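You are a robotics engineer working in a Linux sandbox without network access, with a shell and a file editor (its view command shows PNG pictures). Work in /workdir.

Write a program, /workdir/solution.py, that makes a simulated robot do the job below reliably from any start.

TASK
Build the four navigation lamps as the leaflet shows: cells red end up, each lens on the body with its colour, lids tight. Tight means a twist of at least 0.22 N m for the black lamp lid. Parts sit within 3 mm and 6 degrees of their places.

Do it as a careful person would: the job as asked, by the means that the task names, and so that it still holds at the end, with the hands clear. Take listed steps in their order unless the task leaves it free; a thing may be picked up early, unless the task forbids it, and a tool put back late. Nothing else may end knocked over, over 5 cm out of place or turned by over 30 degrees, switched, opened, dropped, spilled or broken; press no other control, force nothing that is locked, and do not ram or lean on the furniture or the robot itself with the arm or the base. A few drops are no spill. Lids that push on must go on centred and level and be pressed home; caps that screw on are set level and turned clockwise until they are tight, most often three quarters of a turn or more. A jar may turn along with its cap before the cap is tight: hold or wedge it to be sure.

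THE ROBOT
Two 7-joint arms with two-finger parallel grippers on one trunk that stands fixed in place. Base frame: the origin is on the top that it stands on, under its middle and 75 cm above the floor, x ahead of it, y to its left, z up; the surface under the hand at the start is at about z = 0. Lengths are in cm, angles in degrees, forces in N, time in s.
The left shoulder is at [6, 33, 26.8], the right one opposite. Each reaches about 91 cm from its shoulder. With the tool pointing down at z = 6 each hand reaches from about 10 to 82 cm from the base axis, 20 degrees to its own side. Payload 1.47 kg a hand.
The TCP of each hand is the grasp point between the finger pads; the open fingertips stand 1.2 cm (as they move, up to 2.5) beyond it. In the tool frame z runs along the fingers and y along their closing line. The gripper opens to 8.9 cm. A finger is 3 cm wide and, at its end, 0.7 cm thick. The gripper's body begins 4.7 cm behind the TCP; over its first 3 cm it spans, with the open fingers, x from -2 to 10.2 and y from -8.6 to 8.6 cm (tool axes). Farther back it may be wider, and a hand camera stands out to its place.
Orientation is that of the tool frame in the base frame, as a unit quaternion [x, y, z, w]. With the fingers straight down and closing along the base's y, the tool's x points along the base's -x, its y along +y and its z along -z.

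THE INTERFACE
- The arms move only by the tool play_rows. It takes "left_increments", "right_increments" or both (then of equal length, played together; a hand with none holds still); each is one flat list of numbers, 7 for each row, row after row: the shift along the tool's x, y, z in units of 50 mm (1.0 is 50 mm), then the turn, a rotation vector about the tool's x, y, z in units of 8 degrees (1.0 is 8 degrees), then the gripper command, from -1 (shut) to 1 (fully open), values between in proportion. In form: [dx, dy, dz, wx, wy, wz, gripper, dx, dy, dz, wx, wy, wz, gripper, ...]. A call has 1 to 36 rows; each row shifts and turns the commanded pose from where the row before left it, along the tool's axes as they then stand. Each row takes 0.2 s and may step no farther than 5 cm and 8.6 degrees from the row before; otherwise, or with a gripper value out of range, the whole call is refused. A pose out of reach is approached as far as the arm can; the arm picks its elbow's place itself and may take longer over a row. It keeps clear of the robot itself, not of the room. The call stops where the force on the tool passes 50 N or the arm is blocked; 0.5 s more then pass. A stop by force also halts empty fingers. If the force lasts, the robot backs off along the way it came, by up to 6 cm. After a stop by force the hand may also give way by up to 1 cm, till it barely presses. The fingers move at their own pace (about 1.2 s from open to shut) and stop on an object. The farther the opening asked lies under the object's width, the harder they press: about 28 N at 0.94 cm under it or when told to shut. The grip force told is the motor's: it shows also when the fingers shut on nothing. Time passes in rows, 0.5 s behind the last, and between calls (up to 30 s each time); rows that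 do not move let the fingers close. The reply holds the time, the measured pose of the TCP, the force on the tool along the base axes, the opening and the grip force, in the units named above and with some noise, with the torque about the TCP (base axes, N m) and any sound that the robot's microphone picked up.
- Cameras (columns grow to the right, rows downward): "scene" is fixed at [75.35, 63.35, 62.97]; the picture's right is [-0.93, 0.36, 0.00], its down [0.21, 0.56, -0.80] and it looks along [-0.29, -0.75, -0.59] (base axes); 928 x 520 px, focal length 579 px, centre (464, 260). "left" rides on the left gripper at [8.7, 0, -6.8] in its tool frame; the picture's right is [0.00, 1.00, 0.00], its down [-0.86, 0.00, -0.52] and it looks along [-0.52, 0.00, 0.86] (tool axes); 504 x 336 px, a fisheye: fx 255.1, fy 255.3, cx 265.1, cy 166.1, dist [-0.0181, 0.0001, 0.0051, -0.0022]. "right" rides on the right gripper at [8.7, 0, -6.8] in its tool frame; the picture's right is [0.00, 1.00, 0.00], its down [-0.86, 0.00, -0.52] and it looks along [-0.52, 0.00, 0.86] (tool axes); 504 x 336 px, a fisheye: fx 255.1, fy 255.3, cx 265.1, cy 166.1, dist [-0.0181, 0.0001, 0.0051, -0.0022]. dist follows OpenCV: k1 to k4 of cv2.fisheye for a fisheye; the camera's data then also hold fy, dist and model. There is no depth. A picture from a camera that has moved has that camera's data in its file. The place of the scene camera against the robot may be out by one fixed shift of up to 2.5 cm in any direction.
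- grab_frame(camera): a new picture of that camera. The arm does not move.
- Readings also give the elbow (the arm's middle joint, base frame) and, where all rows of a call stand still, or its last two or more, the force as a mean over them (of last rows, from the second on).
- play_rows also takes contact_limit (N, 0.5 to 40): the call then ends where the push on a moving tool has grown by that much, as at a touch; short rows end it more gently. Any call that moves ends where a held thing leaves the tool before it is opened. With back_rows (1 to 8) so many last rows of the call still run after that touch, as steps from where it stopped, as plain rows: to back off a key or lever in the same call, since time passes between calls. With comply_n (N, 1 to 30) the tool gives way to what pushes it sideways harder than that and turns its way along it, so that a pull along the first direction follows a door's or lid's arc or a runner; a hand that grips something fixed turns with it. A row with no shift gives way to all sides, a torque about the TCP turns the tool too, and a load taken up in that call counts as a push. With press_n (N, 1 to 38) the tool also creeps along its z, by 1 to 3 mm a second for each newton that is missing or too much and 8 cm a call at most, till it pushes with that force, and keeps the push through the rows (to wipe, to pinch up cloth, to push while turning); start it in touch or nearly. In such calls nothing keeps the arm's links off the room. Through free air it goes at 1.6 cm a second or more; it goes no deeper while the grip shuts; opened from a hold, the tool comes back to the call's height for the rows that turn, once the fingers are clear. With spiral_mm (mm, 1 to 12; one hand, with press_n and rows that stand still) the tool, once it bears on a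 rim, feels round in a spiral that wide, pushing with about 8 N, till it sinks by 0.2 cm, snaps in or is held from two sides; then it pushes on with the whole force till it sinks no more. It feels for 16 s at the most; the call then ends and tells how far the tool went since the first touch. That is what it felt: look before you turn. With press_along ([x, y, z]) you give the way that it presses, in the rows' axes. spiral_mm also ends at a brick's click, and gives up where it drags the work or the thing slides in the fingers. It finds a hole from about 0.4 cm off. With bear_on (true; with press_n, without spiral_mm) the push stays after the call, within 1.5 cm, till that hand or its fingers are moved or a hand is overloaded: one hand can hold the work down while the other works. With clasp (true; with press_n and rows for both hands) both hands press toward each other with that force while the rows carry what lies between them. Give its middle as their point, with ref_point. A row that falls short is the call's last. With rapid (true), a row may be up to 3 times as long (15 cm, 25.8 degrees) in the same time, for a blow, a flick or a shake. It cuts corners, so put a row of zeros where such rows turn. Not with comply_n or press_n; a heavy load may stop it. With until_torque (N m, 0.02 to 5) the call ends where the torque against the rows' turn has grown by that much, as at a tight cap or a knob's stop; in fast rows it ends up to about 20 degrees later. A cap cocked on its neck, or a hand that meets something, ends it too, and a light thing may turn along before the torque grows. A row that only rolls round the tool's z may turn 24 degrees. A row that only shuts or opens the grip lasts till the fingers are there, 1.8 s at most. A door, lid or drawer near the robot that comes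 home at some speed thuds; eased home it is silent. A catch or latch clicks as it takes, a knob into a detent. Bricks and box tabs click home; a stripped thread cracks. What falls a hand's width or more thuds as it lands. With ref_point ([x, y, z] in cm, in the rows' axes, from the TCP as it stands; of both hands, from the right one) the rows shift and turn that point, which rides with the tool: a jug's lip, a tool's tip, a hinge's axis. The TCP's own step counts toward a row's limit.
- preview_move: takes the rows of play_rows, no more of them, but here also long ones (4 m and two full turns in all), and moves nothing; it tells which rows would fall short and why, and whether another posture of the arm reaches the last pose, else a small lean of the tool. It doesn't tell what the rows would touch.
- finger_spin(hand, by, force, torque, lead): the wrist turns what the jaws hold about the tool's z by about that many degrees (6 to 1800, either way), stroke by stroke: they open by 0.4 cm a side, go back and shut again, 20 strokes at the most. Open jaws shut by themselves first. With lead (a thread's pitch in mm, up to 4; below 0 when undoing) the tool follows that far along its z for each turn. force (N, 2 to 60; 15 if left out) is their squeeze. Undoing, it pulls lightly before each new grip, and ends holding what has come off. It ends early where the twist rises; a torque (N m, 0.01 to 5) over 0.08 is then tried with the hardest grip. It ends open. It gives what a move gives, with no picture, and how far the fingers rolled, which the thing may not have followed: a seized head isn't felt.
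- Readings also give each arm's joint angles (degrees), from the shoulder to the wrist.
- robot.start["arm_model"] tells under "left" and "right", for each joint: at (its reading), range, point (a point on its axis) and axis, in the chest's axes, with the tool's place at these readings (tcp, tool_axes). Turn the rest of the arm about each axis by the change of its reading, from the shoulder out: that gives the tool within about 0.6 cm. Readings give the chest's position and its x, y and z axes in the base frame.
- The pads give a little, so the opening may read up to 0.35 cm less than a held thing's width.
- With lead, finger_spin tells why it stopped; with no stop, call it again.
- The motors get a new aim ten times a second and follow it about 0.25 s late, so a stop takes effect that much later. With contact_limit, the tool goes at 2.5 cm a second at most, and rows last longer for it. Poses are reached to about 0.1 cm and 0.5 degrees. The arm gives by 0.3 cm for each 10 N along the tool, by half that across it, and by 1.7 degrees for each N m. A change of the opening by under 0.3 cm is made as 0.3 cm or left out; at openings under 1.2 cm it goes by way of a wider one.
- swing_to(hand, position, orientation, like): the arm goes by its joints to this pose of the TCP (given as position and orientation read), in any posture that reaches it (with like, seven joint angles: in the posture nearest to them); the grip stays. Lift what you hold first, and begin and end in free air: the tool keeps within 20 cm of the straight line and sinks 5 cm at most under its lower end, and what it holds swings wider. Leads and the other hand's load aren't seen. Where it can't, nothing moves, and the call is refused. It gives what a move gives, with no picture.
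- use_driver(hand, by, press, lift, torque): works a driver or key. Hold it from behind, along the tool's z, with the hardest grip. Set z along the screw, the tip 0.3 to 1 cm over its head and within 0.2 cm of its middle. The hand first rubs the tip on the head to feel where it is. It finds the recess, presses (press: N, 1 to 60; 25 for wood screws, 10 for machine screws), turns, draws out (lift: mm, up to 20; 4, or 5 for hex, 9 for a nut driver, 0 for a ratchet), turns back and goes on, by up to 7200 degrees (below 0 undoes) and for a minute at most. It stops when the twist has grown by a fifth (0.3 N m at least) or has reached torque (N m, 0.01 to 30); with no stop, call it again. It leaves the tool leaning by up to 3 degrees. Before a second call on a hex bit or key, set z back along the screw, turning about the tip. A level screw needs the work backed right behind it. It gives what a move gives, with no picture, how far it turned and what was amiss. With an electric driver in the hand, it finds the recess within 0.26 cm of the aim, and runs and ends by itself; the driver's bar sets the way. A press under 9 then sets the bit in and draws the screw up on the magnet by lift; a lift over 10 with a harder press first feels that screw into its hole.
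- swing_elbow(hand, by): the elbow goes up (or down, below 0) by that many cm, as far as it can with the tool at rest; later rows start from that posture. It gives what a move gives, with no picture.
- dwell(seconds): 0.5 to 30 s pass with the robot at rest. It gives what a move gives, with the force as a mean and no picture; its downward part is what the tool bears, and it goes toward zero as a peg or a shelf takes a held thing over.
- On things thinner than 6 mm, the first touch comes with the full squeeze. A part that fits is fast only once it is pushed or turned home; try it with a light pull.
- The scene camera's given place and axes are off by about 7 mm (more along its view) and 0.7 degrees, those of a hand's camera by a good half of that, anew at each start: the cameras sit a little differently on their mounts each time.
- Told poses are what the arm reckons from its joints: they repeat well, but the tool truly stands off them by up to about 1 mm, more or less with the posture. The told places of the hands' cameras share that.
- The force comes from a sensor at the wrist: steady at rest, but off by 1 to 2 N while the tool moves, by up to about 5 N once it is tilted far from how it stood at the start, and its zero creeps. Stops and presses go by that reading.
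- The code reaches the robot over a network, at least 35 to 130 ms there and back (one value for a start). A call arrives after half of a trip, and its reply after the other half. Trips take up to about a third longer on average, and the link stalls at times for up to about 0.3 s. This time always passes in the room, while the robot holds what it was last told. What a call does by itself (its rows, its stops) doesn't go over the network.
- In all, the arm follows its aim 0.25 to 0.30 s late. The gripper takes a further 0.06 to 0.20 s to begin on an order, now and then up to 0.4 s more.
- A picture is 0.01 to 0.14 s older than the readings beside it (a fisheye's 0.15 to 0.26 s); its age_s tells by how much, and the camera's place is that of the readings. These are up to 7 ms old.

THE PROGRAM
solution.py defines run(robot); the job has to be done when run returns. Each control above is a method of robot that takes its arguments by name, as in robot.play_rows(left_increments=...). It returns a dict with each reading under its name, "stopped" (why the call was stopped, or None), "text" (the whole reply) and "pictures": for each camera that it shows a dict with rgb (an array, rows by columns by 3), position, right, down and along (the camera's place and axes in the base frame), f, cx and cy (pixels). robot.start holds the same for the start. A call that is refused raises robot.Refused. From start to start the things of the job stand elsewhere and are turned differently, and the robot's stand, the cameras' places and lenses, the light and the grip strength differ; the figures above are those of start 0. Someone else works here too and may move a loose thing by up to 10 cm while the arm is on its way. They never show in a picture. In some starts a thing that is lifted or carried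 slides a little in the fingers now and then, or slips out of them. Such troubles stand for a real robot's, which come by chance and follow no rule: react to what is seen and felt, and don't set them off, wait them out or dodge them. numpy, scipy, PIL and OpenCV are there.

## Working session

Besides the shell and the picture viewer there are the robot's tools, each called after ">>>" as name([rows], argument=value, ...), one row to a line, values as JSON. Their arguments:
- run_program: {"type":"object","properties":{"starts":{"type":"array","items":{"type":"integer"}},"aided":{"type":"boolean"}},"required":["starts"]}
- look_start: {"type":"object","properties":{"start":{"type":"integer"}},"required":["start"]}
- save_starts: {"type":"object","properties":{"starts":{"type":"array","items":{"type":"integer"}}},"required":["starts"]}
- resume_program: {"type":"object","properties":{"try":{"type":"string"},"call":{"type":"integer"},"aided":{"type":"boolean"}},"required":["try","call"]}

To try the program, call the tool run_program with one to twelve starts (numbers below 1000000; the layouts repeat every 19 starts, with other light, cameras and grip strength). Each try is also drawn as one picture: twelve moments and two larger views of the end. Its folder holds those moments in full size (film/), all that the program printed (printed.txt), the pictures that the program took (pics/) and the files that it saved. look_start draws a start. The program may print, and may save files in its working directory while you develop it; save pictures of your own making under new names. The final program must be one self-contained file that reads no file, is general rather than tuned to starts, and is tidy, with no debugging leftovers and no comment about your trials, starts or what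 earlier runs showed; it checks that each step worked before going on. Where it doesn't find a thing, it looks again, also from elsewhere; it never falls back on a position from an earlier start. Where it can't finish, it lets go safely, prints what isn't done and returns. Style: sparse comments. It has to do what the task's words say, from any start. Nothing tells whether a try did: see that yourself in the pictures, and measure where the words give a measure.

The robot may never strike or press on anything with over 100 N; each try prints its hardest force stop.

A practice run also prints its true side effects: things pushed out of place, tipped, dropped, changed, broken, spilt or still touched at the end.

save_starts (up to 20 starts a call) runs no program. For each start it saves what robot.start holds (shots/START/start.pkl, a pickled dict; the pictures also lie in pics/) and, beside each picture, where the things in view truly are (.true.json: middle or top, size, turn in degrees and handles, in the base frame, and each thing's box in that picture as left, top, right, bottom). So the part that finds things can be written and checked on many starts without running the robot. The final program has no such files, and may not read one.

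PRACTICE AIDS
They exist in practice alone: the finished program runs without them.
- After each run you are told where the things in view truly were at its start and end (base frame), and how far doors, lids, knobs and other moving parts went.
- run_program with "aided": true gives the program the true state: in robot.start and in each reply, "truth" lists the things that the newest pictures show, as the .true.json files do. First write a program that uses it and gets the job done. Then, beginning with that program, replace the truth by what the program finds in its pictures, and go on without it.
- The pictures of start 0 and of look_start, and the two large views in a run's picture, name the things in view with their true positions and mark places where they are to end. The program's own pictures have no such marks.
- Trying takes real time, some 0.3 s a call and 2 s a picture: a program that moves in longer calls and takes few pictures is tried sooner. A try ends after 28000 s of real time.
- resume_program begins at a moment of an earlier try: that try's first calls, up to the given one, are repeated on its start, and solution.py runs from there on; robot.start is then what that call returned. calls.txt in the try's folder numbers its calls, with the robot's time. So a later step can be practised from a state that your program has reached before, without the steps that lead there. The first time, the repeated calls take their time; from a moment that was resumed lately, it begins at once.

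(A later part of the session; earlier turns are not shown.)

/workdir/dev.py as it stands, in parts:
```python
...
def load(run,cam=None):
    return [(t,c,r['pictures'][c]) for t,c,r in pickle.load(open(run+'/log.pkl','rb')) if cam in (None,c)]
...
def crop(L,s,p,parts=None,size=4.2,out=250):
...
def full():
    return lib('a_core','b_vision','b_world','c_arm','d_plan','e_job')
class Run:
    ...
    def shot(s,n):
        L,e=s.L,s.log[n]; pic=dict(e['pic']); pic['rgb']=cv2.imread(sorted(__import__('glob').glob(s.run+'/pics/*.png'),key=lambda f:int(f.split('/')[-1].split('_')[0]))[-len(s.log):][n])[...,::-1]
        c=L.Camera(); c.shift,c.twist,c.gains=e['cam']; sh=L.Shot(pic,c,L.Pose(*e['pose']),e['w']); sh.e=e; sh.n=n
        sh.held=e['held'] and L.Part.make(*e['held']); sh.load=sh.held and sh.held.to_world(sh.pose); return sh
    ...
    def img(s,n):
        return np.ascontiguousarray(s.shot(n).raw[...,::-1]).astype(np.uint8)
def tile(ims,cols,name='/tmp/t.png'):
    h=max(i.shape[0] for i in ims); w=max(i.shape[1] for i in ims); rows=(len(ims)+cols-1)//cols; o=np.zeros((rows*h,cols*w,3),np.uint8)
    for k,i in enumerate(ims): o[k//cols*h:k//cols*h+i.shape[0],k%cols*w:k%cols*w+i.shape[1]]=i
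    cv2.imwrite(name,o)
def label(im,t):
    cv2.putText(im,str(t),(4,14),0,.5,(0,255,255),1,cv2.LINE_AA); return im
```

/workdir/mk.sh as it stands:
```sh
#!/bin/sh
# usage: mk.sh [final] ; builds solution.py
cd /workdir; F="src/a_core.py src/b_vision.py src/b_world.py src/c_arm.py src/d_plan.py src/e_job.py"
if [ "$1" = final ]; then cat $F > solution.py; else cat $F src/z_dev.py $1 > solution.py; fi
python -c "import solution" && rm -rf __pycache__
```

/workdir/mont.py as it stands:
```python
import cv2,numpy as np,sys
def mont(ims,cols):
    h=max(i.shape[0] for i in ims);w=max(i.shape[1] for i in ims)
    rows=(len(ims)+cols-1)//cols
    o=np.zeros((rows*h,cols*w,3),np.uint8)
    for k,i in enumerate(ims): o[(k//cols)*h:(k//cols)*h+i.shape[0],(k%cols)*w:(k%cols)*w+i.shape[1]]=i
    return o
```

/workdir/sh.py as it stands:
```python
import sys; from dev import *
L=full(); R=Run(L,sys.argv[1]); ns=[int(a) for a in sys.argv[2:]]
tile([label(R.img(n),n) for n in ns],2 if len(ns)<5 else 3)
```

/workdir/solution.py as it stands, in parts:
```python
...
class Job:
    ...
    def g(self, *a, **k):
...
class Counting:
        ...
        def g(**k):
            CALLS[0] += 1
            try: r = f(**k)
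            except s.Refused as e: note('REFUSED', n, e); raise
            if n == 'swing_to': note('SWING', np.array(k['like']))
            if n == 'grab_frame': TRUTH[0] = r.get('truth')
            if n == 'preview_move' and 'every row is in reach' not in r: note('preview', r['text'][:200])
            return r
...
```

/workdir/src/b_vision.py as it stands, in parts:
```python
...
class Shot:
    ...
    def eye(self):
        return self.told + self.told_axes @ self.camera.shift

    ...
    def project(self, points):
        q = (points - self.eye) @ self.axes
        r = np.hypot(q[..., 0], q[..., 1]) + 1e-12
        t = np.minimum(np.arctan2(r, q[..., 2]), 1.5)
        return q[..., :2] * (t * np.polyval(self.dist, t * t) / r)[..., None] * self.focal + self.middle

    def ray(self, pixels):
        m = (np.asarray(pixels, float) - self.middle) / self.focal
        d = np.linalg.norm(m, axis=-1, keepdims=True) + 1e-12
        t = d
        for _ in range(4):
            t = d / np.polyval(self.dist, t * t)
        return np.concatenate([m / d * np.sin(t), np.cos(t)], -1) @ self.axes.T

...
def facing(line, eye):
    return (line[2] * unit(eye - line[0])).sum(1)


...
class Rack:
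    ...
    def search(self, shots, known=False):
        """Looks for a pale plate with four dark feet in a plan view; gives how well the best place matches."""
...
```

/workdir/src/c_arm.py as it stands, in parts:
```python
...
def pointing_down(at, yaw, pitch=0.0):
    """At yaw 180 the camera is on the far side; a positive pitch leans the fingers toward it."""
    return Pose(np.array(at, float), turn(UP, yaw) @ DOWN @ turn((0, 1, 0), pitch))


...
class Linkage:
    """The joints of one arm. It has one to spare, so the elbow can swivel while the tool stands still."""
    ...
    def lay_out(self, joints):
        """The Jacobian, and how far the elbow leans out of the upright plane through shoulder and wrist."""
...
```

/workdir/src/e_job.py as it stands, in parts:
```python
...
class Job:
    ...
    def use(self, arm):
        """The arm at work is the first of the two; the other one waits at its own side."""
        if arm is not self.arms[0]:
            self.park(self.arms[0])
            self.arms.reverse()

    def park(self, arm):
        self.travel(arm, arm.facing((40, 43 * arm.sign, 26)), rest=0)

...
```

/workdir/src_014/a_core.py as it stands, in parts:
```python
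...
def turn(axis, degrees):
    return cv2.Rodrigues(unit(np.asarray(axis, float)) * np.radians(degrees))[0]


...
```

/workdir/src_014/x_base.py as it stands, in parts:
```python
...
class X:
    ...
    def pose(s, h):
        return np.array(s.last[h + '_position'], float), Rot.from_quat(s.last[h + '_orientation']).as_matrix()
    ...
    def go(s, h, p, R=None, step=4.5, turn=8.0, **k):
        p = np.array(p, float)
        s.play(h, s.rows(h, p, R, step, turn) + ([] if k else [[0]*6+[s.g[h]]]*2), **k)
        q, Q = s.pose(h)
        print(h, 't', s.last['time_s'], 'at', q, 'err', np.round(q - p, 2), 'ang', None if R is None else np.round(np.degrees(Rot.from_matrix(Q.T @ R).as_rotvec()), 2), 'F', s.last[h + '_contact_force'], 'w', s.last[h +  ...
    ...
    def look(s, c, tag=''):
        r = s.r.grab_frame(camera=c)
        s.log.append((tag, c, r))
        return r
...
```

```bash
cd /workdir && ls runs/017_start10 runs/017_start10/film; sed -n '220,225p' runs/017_start10/calls.txt | cut -c1-400; cat src/x_base.py | head -50
```

```text
runs/017_start10:
calls.txt
film
film.png
ground.npy
log.pkl
notes.txt
pics
printed.txt
solution.py

runs/017_start10/film:
00_0s.png
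01_39s.png
02_81s.png
03_108s.png
04_155s.png
05_220s.png
06_308s.png
07_427s.png
08_588s.png
09_706s.png
10_827s.png
11_938s.png
220 351.1 s play_rows
221 351.2 s grab_frame
222 352.0 s play_rows
223 354.6 s play_rows
224 355.4 s play_rows
225 355.4 s preview_move
import pickle, time
import numpy as np
import cv2
from scipy.spatial.transform import Rotation as Rot

DOWN = np.diag([-1.0, 1.0, -1.0])
def rz(d): return Rot.from_euler('z', d, degrees=True).as_matrix()
def down(yaw, pitch=0): return rz(yaw) @ DOWN @ Rot.from_euler('y', pitch, degrees=True).as_matrix()

class X:
    def __init__(s, robot):
        s.r = robot; s.last = robot.start; s.g = {'left': 1.0, 'right': 1.0}; s.log = []
    def pose(s, h):
        return np.array(s.last[h + '_position'], float), Rot.from_quat(s.last[h + '_orientation']).as_matrix()
    def rows(s, h, p, R, step=4.5, turn=8.0):
        p0, R0 = s.pose(h)
        R = R0 if R is None else R
        rv = Rot.from_matrix(R0.T @ R).as_rotvec()
        n = max(1, int(np.ceil(max(np.linalg.norm(p - p0) / step, np.degrees(np.linalg.norm(rv)) / turn))))
        out = []
        for i in range(n):
            Ri = R0 @ Rot.from_rotvec(rv * i / n).as_matrix()
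            out.append(list(Ri.T @ (p - p0) / n / 5) + list(np.degrees(rv) / n / 8) + [s.g[h]])
        return out
    def play(s, h, rows, **k):
        for i in range(0, len(rows), 36):
            t = time.time()
            s.last = s.r.play_rows(**{h + '_increments': [float(v) for r in rows[i:i + 36] for v in r]}, **k)
            if s.last['stopped']: print('STOP', s.last['stopped']); break
        return s.last
    def go(s, h, p, R=None, step=4.5, turn=8.0, **k):
        p = np.array(p, float)
        s.play(h, s.rows(h, p, R, step, turn) + ([] if k else [[0]*6+[s.g[h]]]*2), **k)
        q, Q = s.pose(h)
        print(h, 't', s.last['time_s'], 'at', q, 'err', np.round(q - p, 2), 'ang', None if R is None else np.round(np.degrees(Rot.from_matrix(Q.T @ R).as_rotvec()), 2), 'F', s.last[h + '_contact_force'], 'w', s.last[h + '_gripper_width'], np.round(s.last[h + '_joint angles']).astype(int), s.last[h+'_elbow'])
    def grip(s, h, g):
        s.g[h] = g
        s.play(h, [[0] * 6 + [g]])
        print('grip', g, s.last['time_s'], s.last[h + '_gripper_width'], s.last[h + '_grip_force'], s.last[h + '_contact_force'])
    def look(s, c, tag=''):
        r = s.r.grab_frame(camera=c)
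        s.log.append((tag, c, r))
        return r
    def save(s):
        pickle.dump(s.log, open('log.pkl', 'wb'))
```

```bash
cd /workdir && cat src/x_base.py > solution.py && cat >> solution.py <<'E'

def run(robot):
    x = X(robot); x.g['right'] = 3.16 / 4.46 - 1
    print(robot.start['right_joint angles'], robot.start['right_elbow'])
    x.look('scene')
    p, R = x.pose('right')
    for k in range(5):
        x.go('right', p - (0, 0, 0.46 * (k + 1)), R, step=0.5, contact_limit=4)
        print([l for l in x.last['text'].split('\n') if not l.startswith(('left', 'right', 'chest', 'time', 'stopped', 'truth'))])
        if x.last['stopped']: break
    x.look('scene')
E
```

```text
(no output)
```

>>> resume_program(try="runs/017_start10", call=222, aided=true)

```text
start 10: the program ran to its end; ended at 357 s after 6 calls; force stops 0; side effects: none; picture: runs/018_start10/film.png
truly, at the start (base frame, cm): lamp rack middle [56.0, 7.5, 5.5], turned 90.0 degrees; blue cell middle [60.0, -26.5, 3.4], turned 90.0 degrees; blue cell middle [69.1, -20.7, 2.5], turned -170.0 degrees; blue cell middle [68.6, -16.0, 0.7], turned 88.0 degrees; blue cell middle [60.0, -11.5, 3.4], turned 90.0 degrees; blue cell middle [55.0, -26.5, 3.4], turned 90.0 degrees; blue cell middle [55.0, -21.5, 3.4], turned 90.0 degrees; blue cell middle [55.0, -16.5, 3.4], turned 90.0 degrees; blue cell middle [57.6, -7.8, 3.4], turned 33.0 degrees; white led ring middle [49.2, -24.0, 1.6], turned 90.0 degrees; white led ring middle [48.4, -12.3, 1.6], turned -175.0 degrees; white led ring middle [30.7, -24.2, 0.7], turned 114.0 degrees; white led ring middle [34.1, -18.0, 0.7], turned 89.0 degrees; yellow lens middle [51.5, 35.0, 3.2], turned 90.0 degrees; white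 lens middle [43.0, 26.2, 3.2], turned 90.0 degrees; red lens middle [43.0, 35.0, 3.2], turned 90.0 degrees
truly, at the end (base frame, cm): lamp rack middle [56.0, 7.5, 5.5], turned 90.0 degrees; blue cell middle [50.5, 14.7, 4.5], turned 166.0 degrees; blue cell middle [50.5, 2.7, 4.5], turned -35.0 degrees; blue cell middle [54.1, -36.0, 0.7], turned 89.0 degrees; blue cell middle [50.5, 12.4, 4.5], turned 150.0 degrees; blue cell middle [60.5, 0.3, 4.5], turned 180.0 degrees; blue cell middle [60.5, 2.7, 4.5], turned 165.0 degrees; blue cell middle [60.5, 12.3, 4.5], turned 63.0 degrees; blue cell middle [60.5, 14.7, 4.5], turned 33.0 degrees; white led ring middle [49.2, -24.0, 1.6], turned 90.0 degrees; white led ring middle [48.4, -12.3, 1.6], turned -175.0 degrees; white led ring middle [30.7, -24.2, 0.7], turned 114.0 degrees; white led ring middle [34.1, -18.0, 0.7], turned 89.0 degrees; yellow lens middle [51.5, 35.0, 3.2], turned 90.0 degrees; white lens middle [43.0, 26.2, 3.2], turned 90.0 degrees; red lens middle [43.0, 35.0, 3.2], turned 90.0 degrees
[145.7, -59.9, -129.4, 74.9, -35.0, 99.6, 19.2] [30.61, -44.89, 38.6]
right t 352.9 at [ 55.75 -36.1    5.01] err [0.03 0.   0.03] ang [ 0.   -0.03  0.  ] F [-0.1, 0.5, -0.2] w 3.2 [ 146  -60 -130   75  -35   99   19] [30.7, -44.89, 38.41]
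[]
right t 353.6 at [ 55.77 -36.16   4.61] err [ 0.05 -0.06  0.09] ang [ 0.14 -0.14  0.08] F [0.2, 0.3, -0.3] w 3.2 [ 146  -61 -130   75  -36   99   19] [30.7, -45.01, 38.3]
['the right forearm leant on something, up to 7 N']
right t 354.6 at [ 55.85 -36.13   4.38] err [ 0.13 -0.03  0.32] ang [ 0.33 -0.51 -0.1 ] F [-0.1, 0.5, -0.1] w 3.2 [ 146  -61 -130   75  -36   98   20] [30.8, -45.0, 38.2]
['the right forearm leant on something, up to 24 N']
STOP stopped in row 2 (right hand): the arm was blocked (forearm on something outside); the commanded pose is now the measured one
right t 356.4 at [ 56.02 -36.06   4.51] err [0.3  0.04 0.91] ang [ 0.26 -0.73 -0.32] F [-0.1, 0.5, -0.1] w 3.2 [ 148  -59 -133   76  -33   97   18] [30.8, -44.18, 38.91]
['the right forearm leant on something, up to 58 N', 'hardest press of base, trunk or arm so far: 58 N', 'stops so far: 1']
```

```bash
cd /workdir && ls runs/018_start10/pics | tail -3; python - <<'E'
import cv2,glob
f=sorted(glob.glob('runs/018_start10/pics/*scene.png'))[-1]
im=cv2.imread(f); cv2.imwrite('/tmp/t.png',cv2.resize(im[0:300,280:780],None,fx=2.4,fy=2.4,interpolation=cv2.INTER_CUBIC))
E
```

```text
260_scene.png
265_scene.json
265_scene.png
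```

View /tmp/t.png

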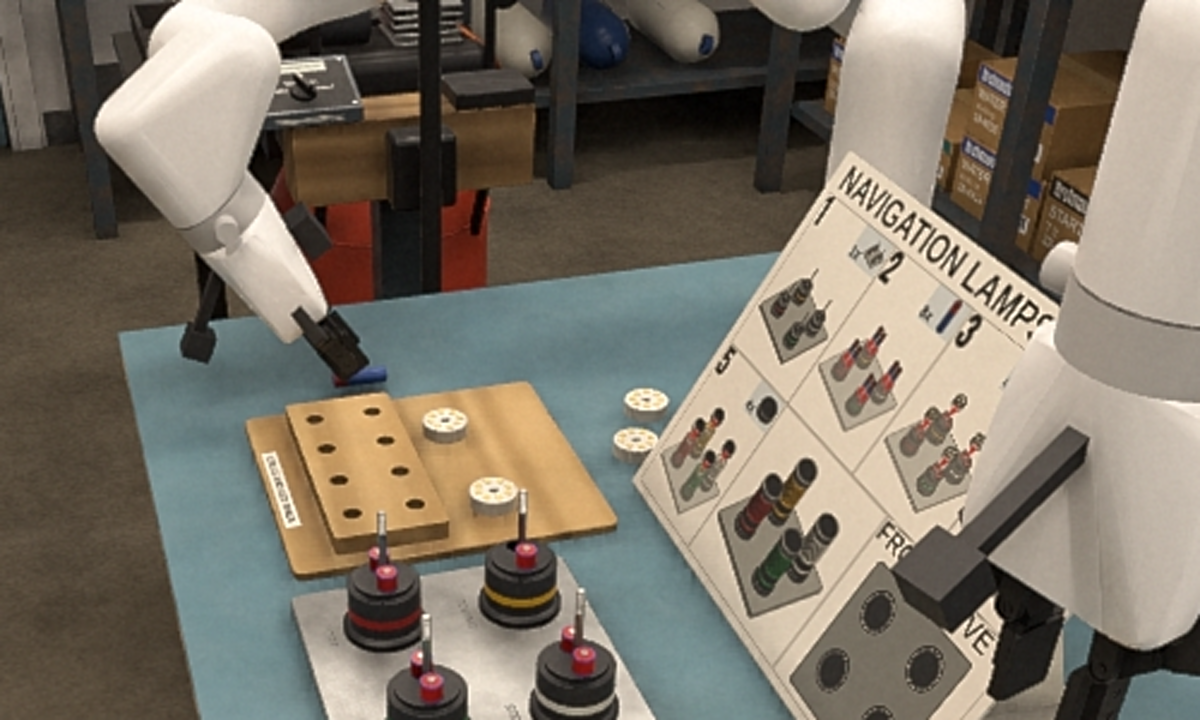

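```bash
cd /workdir && python - <<'E'
import json,glob
seen={}
for s in range(19):
    names={}
    for f in glob.glob('shots/%d/pics/*.true.json'%s):
        T=json.load(open(f))
        T=T if isinstance(T,list) else T.get('things',T)
        for t in T:
            n=t['name']
            if not any(k in n for k in ('cell','lens','lid','ring','rack')): names[n]=t
    print(s,{n:t.get('middle') for n,t in names.items() if 'troll' in n or 'leaflet' in n})
    for n,t in names.items(): seen.setdefault(n,(s,t))
for n,(s,t) in seen.items(): print(s,{k:v for k,v in t.items() if k!='box'})
E
```

```text
0 {}
1 {}
2 {}
3 {}
4 {}
5 {}
6 {}
7 {}
8 {}
9 {}
10 {}
11 {}
12 {}
13 {}
14 {}
15 {}
16 {}
17 {}
18 {}
```

View /workdir/runs/018_start10/pics/265_scene.png

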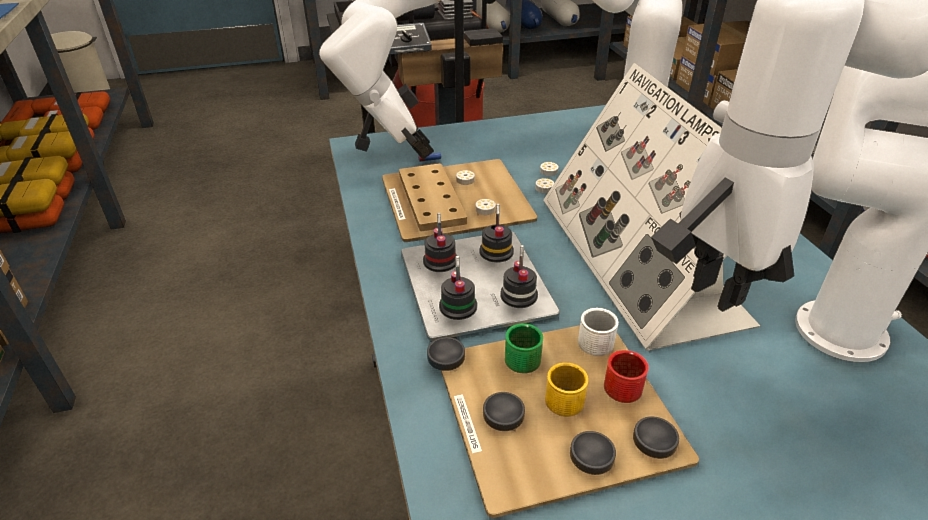

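```bash
cd /workdir && ls shots/10 shots/10/pics 2>/dev/null | head -20; python - <<'E'
import pickle,glob
seen={}
for r in sorted(glob.glob('runs/017_start*'))+sorted(glob.glob('runs/014_start*')):
    for e in pickle.load(open(r+'/log.pkl','rb')):
        for t in e['truth'] or []:
            n=t['name']
            if not any(k in n for k in ('cell','lens','lid','ring','rack','leaflet')): seen.setdefault(n,{}).setdefault(r[10:],t)
for n,d in seen.items():
    k=next(iter(d)); print(n,k,{a:b for a,b in d[k].items() if a not in('box','name')},sorted(d)[:5],len(d))
E
```

```text
shots/10:
pics
start.pkl

shots/10/pics:
000_left.json
000_left.png
000_left.true.json
000_right.json
000_right.png
000_right.true.json
000_scene.json
000_scene.png
000_scene.true.json
```

```bash
cd /workdir && head -c 600 shots/10/pics/000_scene.true.json; echo; grep -l troll shots/*/pics/*.true.json | tr '\n' ' '; python - <<'E'
import pickle
g=pickle.load(open('runs/017_start10/log.pkl','rb')); print(type(g[3]['truth']), str(g[3]['truth'])[:300])
E
python sh.py 017_start10 0 1 2 3 65 66
```

```text
{"time_s": 0.0, "things": [{"name": "lamp rack", "centre": [56.0, 7.5, 5.5], "size": [23.0, 21.0, 11.0], "yaw": 90.0, "tilt": 0, "foot_top_z": [0.0, 11.0], "box": [401, 204, 560, 341]}, {"name": "blue cell", "centre": [60.0, -26.5, 3.4], "size": [1.4, 1.4, 5.0], "yaw": 90.0, "tilt": 0, "foot_top_z": [0.9, 5.9], "box": [407, 159, 415, 177]}, {"name": "blue cell", "centre": [69.1, -20.7, 2.5], "size": [1.4, 1.4, 5.0], "yaw": -170.0, "tilt": 0, "foot_top_z": [0.0, 5.0], "box": [366, 183, 375, 208]}, {"name": "blue cell", "centre": [68.6, -16.0, 0.7], "size": [1.4, 1.4, 5.0], "yaw": 88.0, "tilt": 
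<class 'list'> [{'name': 'lamp rack', 'centre': [56.0, 7.5, 5.5], 'size': [23.0, 21.0, 11.0], 'yaw': 90.0, 'tilt': 0, 'foot_top_z': [0.0, 11.0]}, {'name': 'blue cell', 'centre': [60.0, -26.5, 3.4], 'size': [1.4, 1.4, 5.0], 'yaw': 90.0, 'tilt': 0, 'foot_top_z': [0.9, 5.9]}, {'name': 'blue cell', 'centre': [69.1, -2
```

View /tmp/t.png

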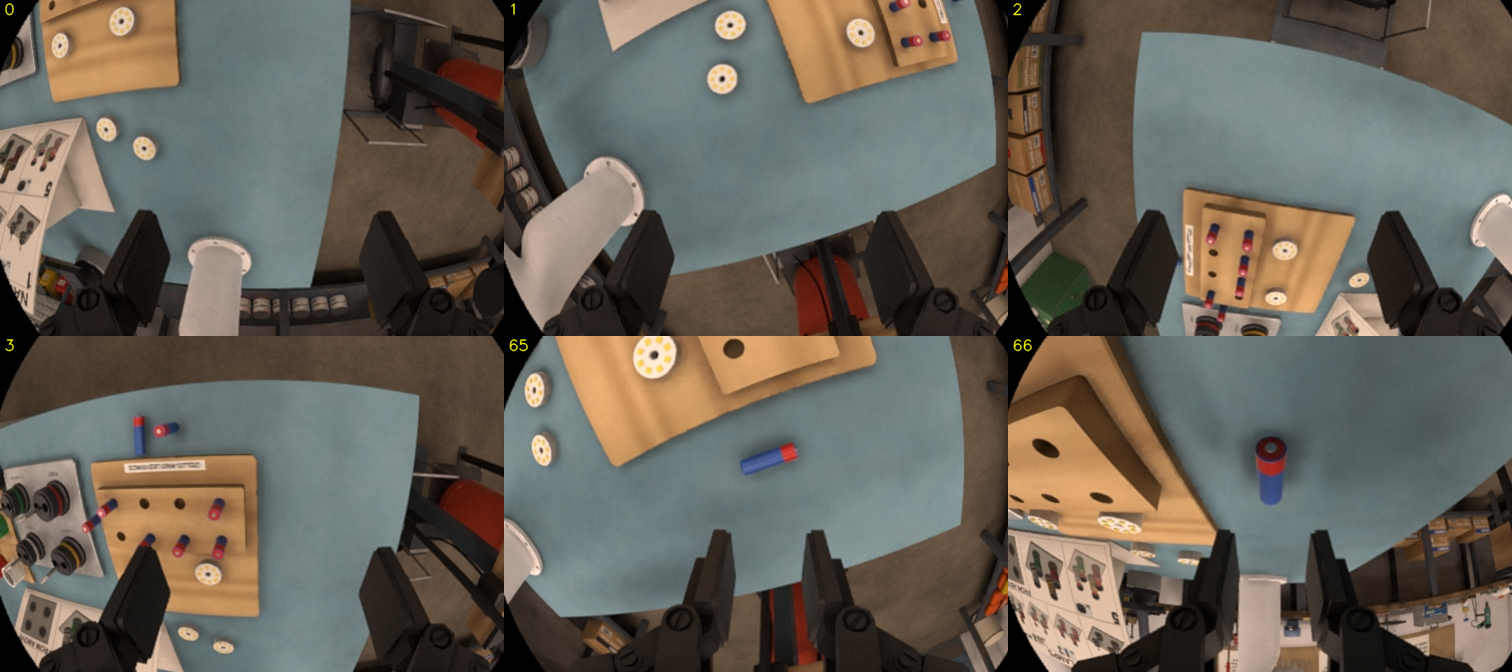

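```bash
cd /workdir && cat > src/x9.py <<'E'

def _run(robot):
    job = Job(robot)
    job.park(job.arms[1])
    for arm in list(job.arms):
        job.use(arm); s = arm.sign
        for at in ((55, 12 * s, 28), (42, 14 * s, 32), (62, 22 * s, 28)):
            arm.go(arm.facing((at[0], at[1], 32), 0))
            arm.go(pointing_down(at, 90 * s, -55), rest=3); arm.look()
        arm.go(arm.facing((50, 20 * s, 30), 0))
E
./mk.sh src/x9.py
```

```text
(no output)
```

>>> run_program(starts=[10], aided=true)

```text
start 10: the program ran to its end; ended at 57 s after 22 calls; force stops 0; side effects: none; picture: runs/019_start10/film.png
truly, at the start (base frame, cm): lamp rack middle [56.0, 7.5, 5.5], turned 90.0 degrees; blue cell middle [60.0, -26.5, 3.4], turned 90.0 degrees; blue cell middle [69.1, -20.7, 2.5], turned -170.0 degrees; blue cell middle [68.6, -16.0, 0.7], turned 88.0 degrees; blue cell middle [60.0, -11.5, 3.4], turned 90.0 degrees; blue cell middle [55.0, -26.5, 3.4], turned 90.0 degrees; blue cell middle [55.0, -21.5, 3.4], turned 90.0 degrees; blue cell middle [55.0, -16.5, 3.4], turned 90.0 degrees; blue cell middle [57.6, -7.8, 3.4], turned 33.0 degrees; white led ring middle [49.2, -24.0, 1.6], turned 90.0 degrees; white led ring middle [48.4, -12.3, 1.6], turned -175.0 degrees; white led ring middle [30.7, -24.2, 0.7], turned 114.0 degrees; white led ring middle [34.1, -18.0, 0.7], turned 89.0 degrees; yellow lens middle [51.5, 35.0, 3.2], turned 90.0 degrees; white lens middle [43.0, 26.2, 3.2], turned 90.0 degrees; red lens middle [43.0, 35.0, 3.2], turned 90.0 degrees
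truly, at the end (base frame, cm): lamp rack middle [56.0, 7.5, 5.5], turned 90.0 degrees; blue cell middle [60.0, -26.5, 3.4], turned 90.0 degrees; blue cell middle [69.1, -20.7, 2.5], turned -170.0 degrees; blue cell middle [68.6, -16.0, 0.7], turned 88.0 degrees; blue cell middle [60.0, -11.5, 3.4], turned 90.0 degrees; blue cell middle [55.0, -26.5, 3.4], turned 90.0 degrees; blue cell middle [55.0, -21.5, 3.4], turned 90.0 degrees; blue cell middle [55.0, -16.5, 3.4], turned 90.0 degrees; blue cell middle [57.6, -7.8, 3.4], turned 33.0 degrees; white led ring middle [49.2, -24.0, 1.6], turned 90.0 degrees; white led ring middle [48.4, -12.3, 1.6], turned -175.0 degrees; white led ring middle [30.7, -24.2, 0.7], turned 114.0 degrees; white led ring middle [34.1, -18.0, 0.7], turned 89.0 degrees; yellow lens middle [51.5, 35.0, 3.2], turned 90.0 degrees; white lens middle [43.0, 26.2, 3.2], turned 90.0 degrees; red lens middle [43.0, 35.0, 3.2], turned 90.0 degrees
filled 0 {'take': 0, 'search_near': 0, 'search_all': 0, 'find_rack': 0, 'mark_obstacle': 0, 'set_down': 0, 'push_home': 0} slid 0 left 0 swings 0 cpu 1
```

```bash
cd /workdir && python sh.py 019_start10 0 1 2 3 4 5; python - <<'E'
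import pickle
for e in pickle.load(open('runs/019_start10/log.pkl','rb')):
    for t in e['truth'] or []:
        if not any(k in t['name'] for k in ('cell','lens','lid','ring','rack','leaflet')): print(e['side'],t)
E
```

```text
(no output)
```

View /tmp/t.png

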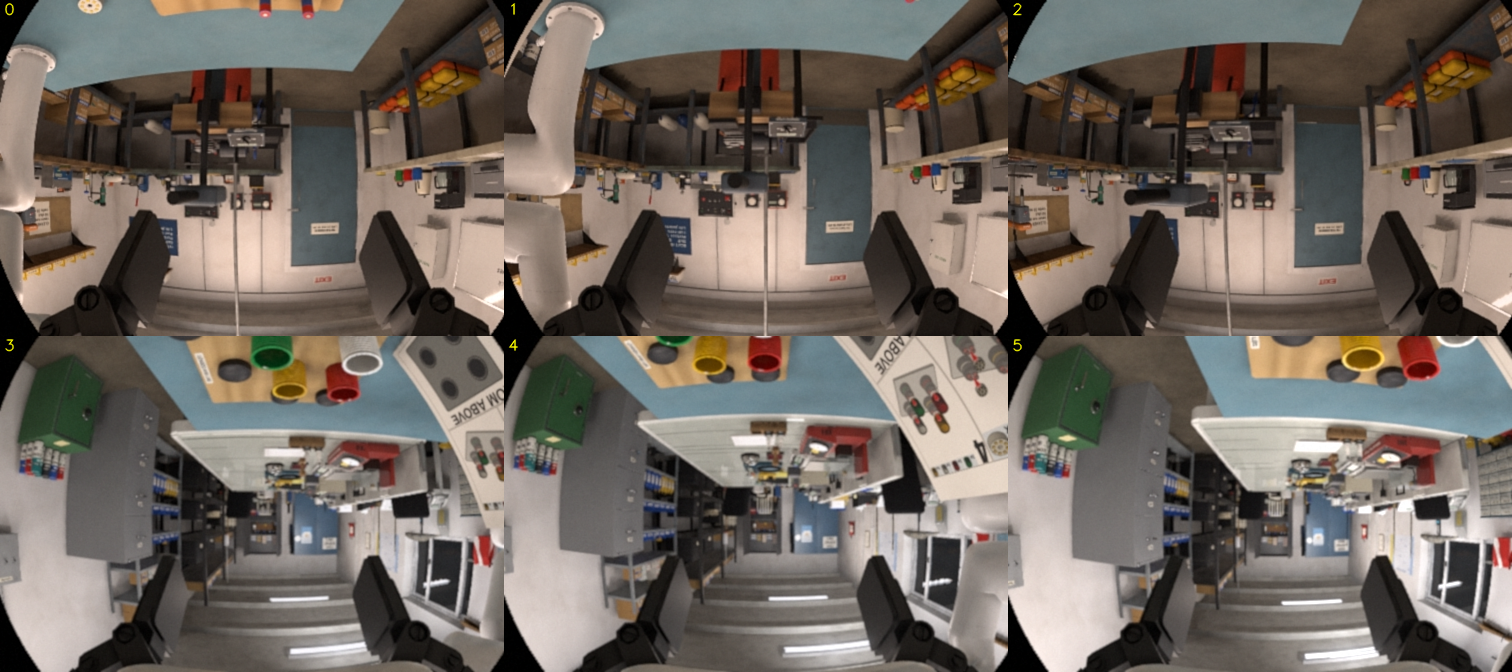

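```bash
cd /workdir && python - <<'E'
from dev import *
L=full(); R=Run(L,'019_start10'); np.set_printoptions(precision=1,suppress=True)
ims=[]
for n,c in ((0,(195,195)),(1,(240,182)),(2,(160,195))):
    im=R.img(n)[c[1]-25:c[1]+25,c[0]-55:c[0]+55]; ims.append(cv2.resize((255*(im/255.)**.6).astype(np.uint8),None,fx=8,fy=8,interpolation=cv2.INTER_CUBIC))
tile(ims,1)
def tri(px):
    A=np.zeros((3,3)); b=np.zeros(3)
    for n,p in enumerate(px):
        s=R.shot(n); d=s.ray(np.array(p,float)); P=np.eye(3)-np.outer(d,d); A+=P; b+=P@s.eye
    x=np.linalg.solve(A,b); return x,[R.shot(n).project(x) for n in range(3)]
print(tri([(173,197),(231,181),(124,197)]))
print(tri([(204,186),(244,172),(173,184)]))
E
```

```text
(array([ 34.8, -55.1,  28. ]), [array([173.7, 197.3]), array([230.5, 180.5]), array([123.7, 197.2])])
(array([ 35.3, -81.6,  25.4]), [array([204., 185.]), array([244.3, 173.4]), array([172.7, 183.6])])
```

View /tmp/t.png

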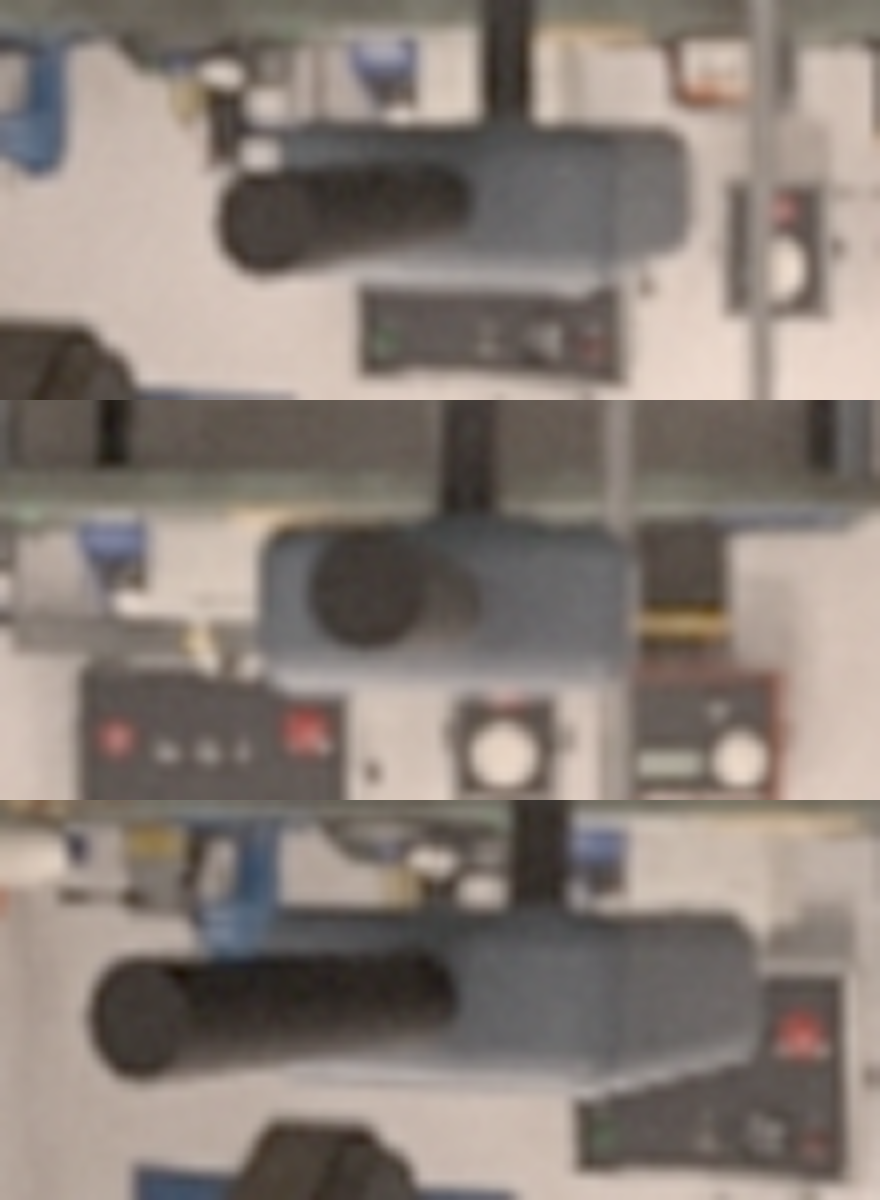

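```bash
cd /workdir
cat > pos_t.py <<'E'
from dev import *
import re,glob,sys
L=full(); D,M=pickle.load(open('runs/016_start1/ik.pkl','rb'))
np.set_printoptions(precision=0,suppress=True,linewidth=150)
KK={s[0]:L.Linkage(M[s],(0,110)) for s in M}
def pts(K,q):
    spin,shift=np.eye(3),np.zeros(3); P=[]
    for p,a,c in zip(K.points,K.axes,q-K.zero):
        p,a=shift+spin@p,spin@a; P.append(p); r=L.turn(a,c); spin,shift=r@spin,p+r@(shift-p)
    return np.array(P+[shift+spin@K.tcp])+(0,0,26.8)
for run in sorted(glob.glob('runs/%s_start*'%sys.argv[1])):
    o={'l':[],'r':[]}
    for l in open(run+'/notes.txt'):
        m=re.search(r'#(\d+) ([lr]) t.*J (\[[^\]]*\])',l)
        if m and int(m[1])>6:
            q=np.array(eval(m[3]),float); K=KK[m[2]]; P=pts(K,q); d=P[5]-P[1]; az=np.degrees(np.arctan2(d[1],d[0])); sg=1 if m[2]=='r' else -1
            o[m[2]].append((q[0],q[0]-sg*az,K.lay_out(q)[1],P[3][2],abs(P[3][1])))
    print(run[8:].ljust(9),'  '.join('%s j1 %4.0f..%3.0f rel %4.0f..%3.0f lean %3.0f..%3.0f z%3.0f y%3.0f'%(k,*np.ravel(np.c_[np.min(v,0),np.max(v,0)])[[0,1,2,3,4,5,6,9]]) for k,v in o.items()))
E
python pos_t.py 017
```

```text
_start10  l j1  -53.. 40 rel  -45.. 29 lean -19.. 40 z 41 y 38  r j1   -5..161 rel  -23..153 lean -52.. 24 z 38 y 52
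_start11  l j1  -57.. 59 rel  -61.. 40 lean -22.. 34 z 42 y 43  r j1   -4.. 38 rel  -28.. 24 lean -16..  9 z 46 y 35
_start12  l j1  -47.. 52 rel  -39.. 40 lean -15.. 33 z 39 y 43  r j1   -5.. 50 rel  -25.. 49 lean -23.. 11 z 42 y 41
_start13  l j1  -62.. 52 rel  -63.. 35 lean -30.. 44 z 43 y 45  r j1   -4.. 76 rel  -25.. 42 lean -17..  9 z 42 y 39
_start16  l j1  -40.. 52 rel  -43.. 23 lean -11.. 37 z 38 y 37  r j1   -4.. 73 rel  -18.. 49 lean -27.. 11 z 42 y 45
_start3   l j1  -53.. 47 rel  -58.. 40 lean -17.. 34 z 43 y 43  r j1   -5.. 55 rel  -26.. 25 lean -21..  5 z 41 y 38
_start4   l j1  -51.. 45 rel  -62.. 40 lean -15.. 37 z 39 y 43  r j1   -5.. 60 rel  -23.. 30 lean -18..  6 z 42 y 37
_start5   l j1  -44.. 49 rel  -49.. 32 lean -13.. 36 z 37 y 38  r j1   -2.. 41 rel  -26.. 28 lean -35..  5 z 36 y 36
_start6   l j1  -68.. 47 rel  -56.. 24 lean -29.. 35 z 43 y 38  r j1   -2.. 39 rel  -31.. 28 lean -32..  8 z 40 y 40
_start7   l j1  -33.. 54 rel  -44.. 42 lean -16.. 36 z 36 y 39  r j1   -5.. 62 rel  -28.. 26 lean -22.. 16 z 41 y 37
_start8   l j1  -59.. 41 rel  -69.. 26 lean -22.. 38 z 38 y 40  r j1   -6.. 47 rel  -21.. 37 lean -29.. 19 z 40 y 38
_start9   l j1  -63.. 46 rel  -51.. 30 lean -25.. 35 z 40 y 40  r j1   -6.. 57 rel  -27.. 28 lean -17..  9 z 41 y 38
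```

```bash
cd /workdir && sed -n '412,560p' runs/017_start13/notes.txt | grep -E ">take|>set_down|fits check|<take|>search|parts|<refine|stopped|>line_up|rack " | sed 's/stopped in row.*/STOP/; s/J \[.*\]//' | cut -c1-235
```

```text
   rack [51.05 -3.22  0.01] 93.62 0.83
 >take ((right cell[64.03, -29.9, 0.84]/[1.0, 0.008, 0.001] P[65.27, -29.89, 2.86] y-180 l0 3.16))
  <refine cell[63.99, -29.89, 0.69]/[1.0, 0.021, 0.014]
  <refine cell[63.99, -29.88, 0.69]/[1.0, 0.02, 0.009]
 <take True
  >line_up (right (cell 1 -1))
 >set_down (right (cell 1 -1))
   fits check_hold (cell[36.14, -11.81, 3.23]/[0.007, 1.0, 0.003] 0.62) best (cell[36.14, -11.81, 3.23]/[0.007, 1.0, 0.003] 0.62) n 6 held cell[-1.34, 0.05, 2.14]/[1.0, -0.0, 0.006] filled 7
  #252 r t413 P[36.16, -10.43, 2.84] y-90 l1 err [0.16 0.23 0.53] w 1.40 F [0.1 0.5 0.2]  STOP
 >take ((right cell[36.19, -11.74, 0.68]/[0.007, 1.0, 0.005] P[36.2, -10.04, 3.11] y-90 l35 3.16))
  <refine cell[36.21, -11.72, 0.71]/[0.003, 1.0, -0.002]
  <refine cell[36.21, -11.71, 0.73]/[0.004, 1.0, -0.012]
 <take True
  >line_up (right (cell 1 -1))
 >set_down (right (cell 1 -1))
   fits check_hold (cell[38.05, -10.04, 4.89]/[-0.006, 0.003, 1.0] 0.42) best (cell[38.03, -10.55, 4.29]/[-0.006, 0.338, 0.941] 0.73) n 21 held cell[-0.73, -0.01, 2.86]/[0.966, -0.001, -0.258] filled 7
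  #269 r t437 P[38.02, -8.61, 4.34] y-90 l15 err [ 0.01 -0.05  1.59] w 1.40 F [-0.1  0.1  0.1]  STOP
 >take ((right cell[38.03, -10.06, 1.76]/[-0.009, 1.0, -0.002] P[38.01, -8.34, 4.18] y-89 l35 3.16))
  >search_near (right [38.03, -10.06, 1.76])
   >find_rack (right (shot89 shot90 shot91))
    rack [51.07 -3.22  0.07] 93.67 0.96
parts (red lens[38.0, 24.9, 3.25]/[0.008, 0.007, 1.0] green lens[46.44, 16.13, 3.25]/[0.006, -0.004, 1.0] yellow lens[46.48, 24.94, 3.27]/[-0.0, 0.002, 1.0] white lens[37.96, 16.09, 3.31]/[0.007, 0.004, 1.0] lid[38.01, 33.73, 1.66]/[-0
 <take False
 >take ((right cell[38.07, -9.2, 0.73]/[-0.001, 1.0, -0.005] P[38.07, -7.95, 2.74] y-90 l0 3.16))
  <refine cell[38.04, -9.15, 0.72]/[-0.004, 1.0, 0.022]
  <refine cell[38.04, -9.17, 0.69]/[-0.004, 1.0, 0.012]
 <take True
  >line_up (right (cell 1 -1))
 >set_down (right (cell 1 -1))
   fits check_hold (cell[35.95, -8.05, 3.14]/[-0.0, 1.0, -0.006] 0.70) best (cell[35.96, -8.04, 3.16]/[-0.0, 1.0, -0.01] 0.71) n 6 held cell[-1.21, 0.03, 2.08]/[1.0, 0.0, 0.007] filled 7
  #294 r t474 P[36.01, -6.78, 2.81] y-90 l0 err [0.01 0.02 0.53] w 1.40 F [0.3 0.4 0.6]  STOP
 >take ((right cell[36.03, -7.99, 0.73]/[-0.0, 1.0, -0.004] P[36.03, -6.26, 3.15] y-90 l35 3.16))
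  <refine cell[36.03, -7.97, 0.71]/[-0.006, 1.0, 0.002]
  <refine cell[36.02, -7.95, 0.74]/[-0.003, 1.0, -0.01]
 <take True
  >line_up (right (cell 1 -1))
 >set_down (right (cell 1 -1))
   fits check_hold (cell[37.95, -7.98, 4.9]/[-0.008, 0.001, 1.0] 0.53) best (cell[37.94, -8.41, 4.34]/[-0.003, 0.284, 0.959] 0.67) n 21 held cell[-0.0, 0.01, 2.95]/[0.828, -0.006, -0.56] filled 7
  #313 r t500 P[37.97, -10.42, 4.2] y-90 l56 err [-0.03  0.02  0.61] w 1.40 F [-0.2  0.6  0.5]  STOP
 >take ((right cell[37.98, -7.98, 2.54]/[-0.009, -0.001, 1.0] P[37.94, -7.98, 6.52] y-150 l1 3.16))
  <refine cell[37.97, -7.95, 2.37]/[-0.0, -0.0, 1.0]
```

```bash
cd /workdir && grep -n -B3 "check_hold (right shot" runs/017_start13/notes.txt | grep -o "check_hold (right shot[0-9]*" | tail -8 | tr '\n' ' '; cat > hv.py <<'E'
import sys; from dev import *
L=full(); ims=[]
for a in sys.argv[1:]:
    run,n=a.split(':'); R=Run(L,run); s=R.shot(int(n)); p=s.load
    ims+= [label(crop(L,s,p,[],size=3.6,out=330),a),crop(L,s,p,size=3.6,out=330)]
tile(ims,4)
E
sed -n '464,468p;535,539p' runs/017_start13/notes.txt | grep shot | cut -c1-60;  sed -n '440,444p' runs/017_start10/notes.txt | grep shot
```

```text
check_hold (right shot95 check_hold (right shot99 check_hold (right shot103 check_hold (right shot108 check_hold (right shot113 check_hold (right shot118 check_hold (right shot123 check_hold (right shot128   #267 shot87
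  >check_hold (right shot87)
  #237 shot70
  >check_hold (right shot70)
```

```bash
cd /workdir && python hv.py 017_start13:87 017_start13:99 017_start10:70 017_start10:64
```

```text
(no output)
```

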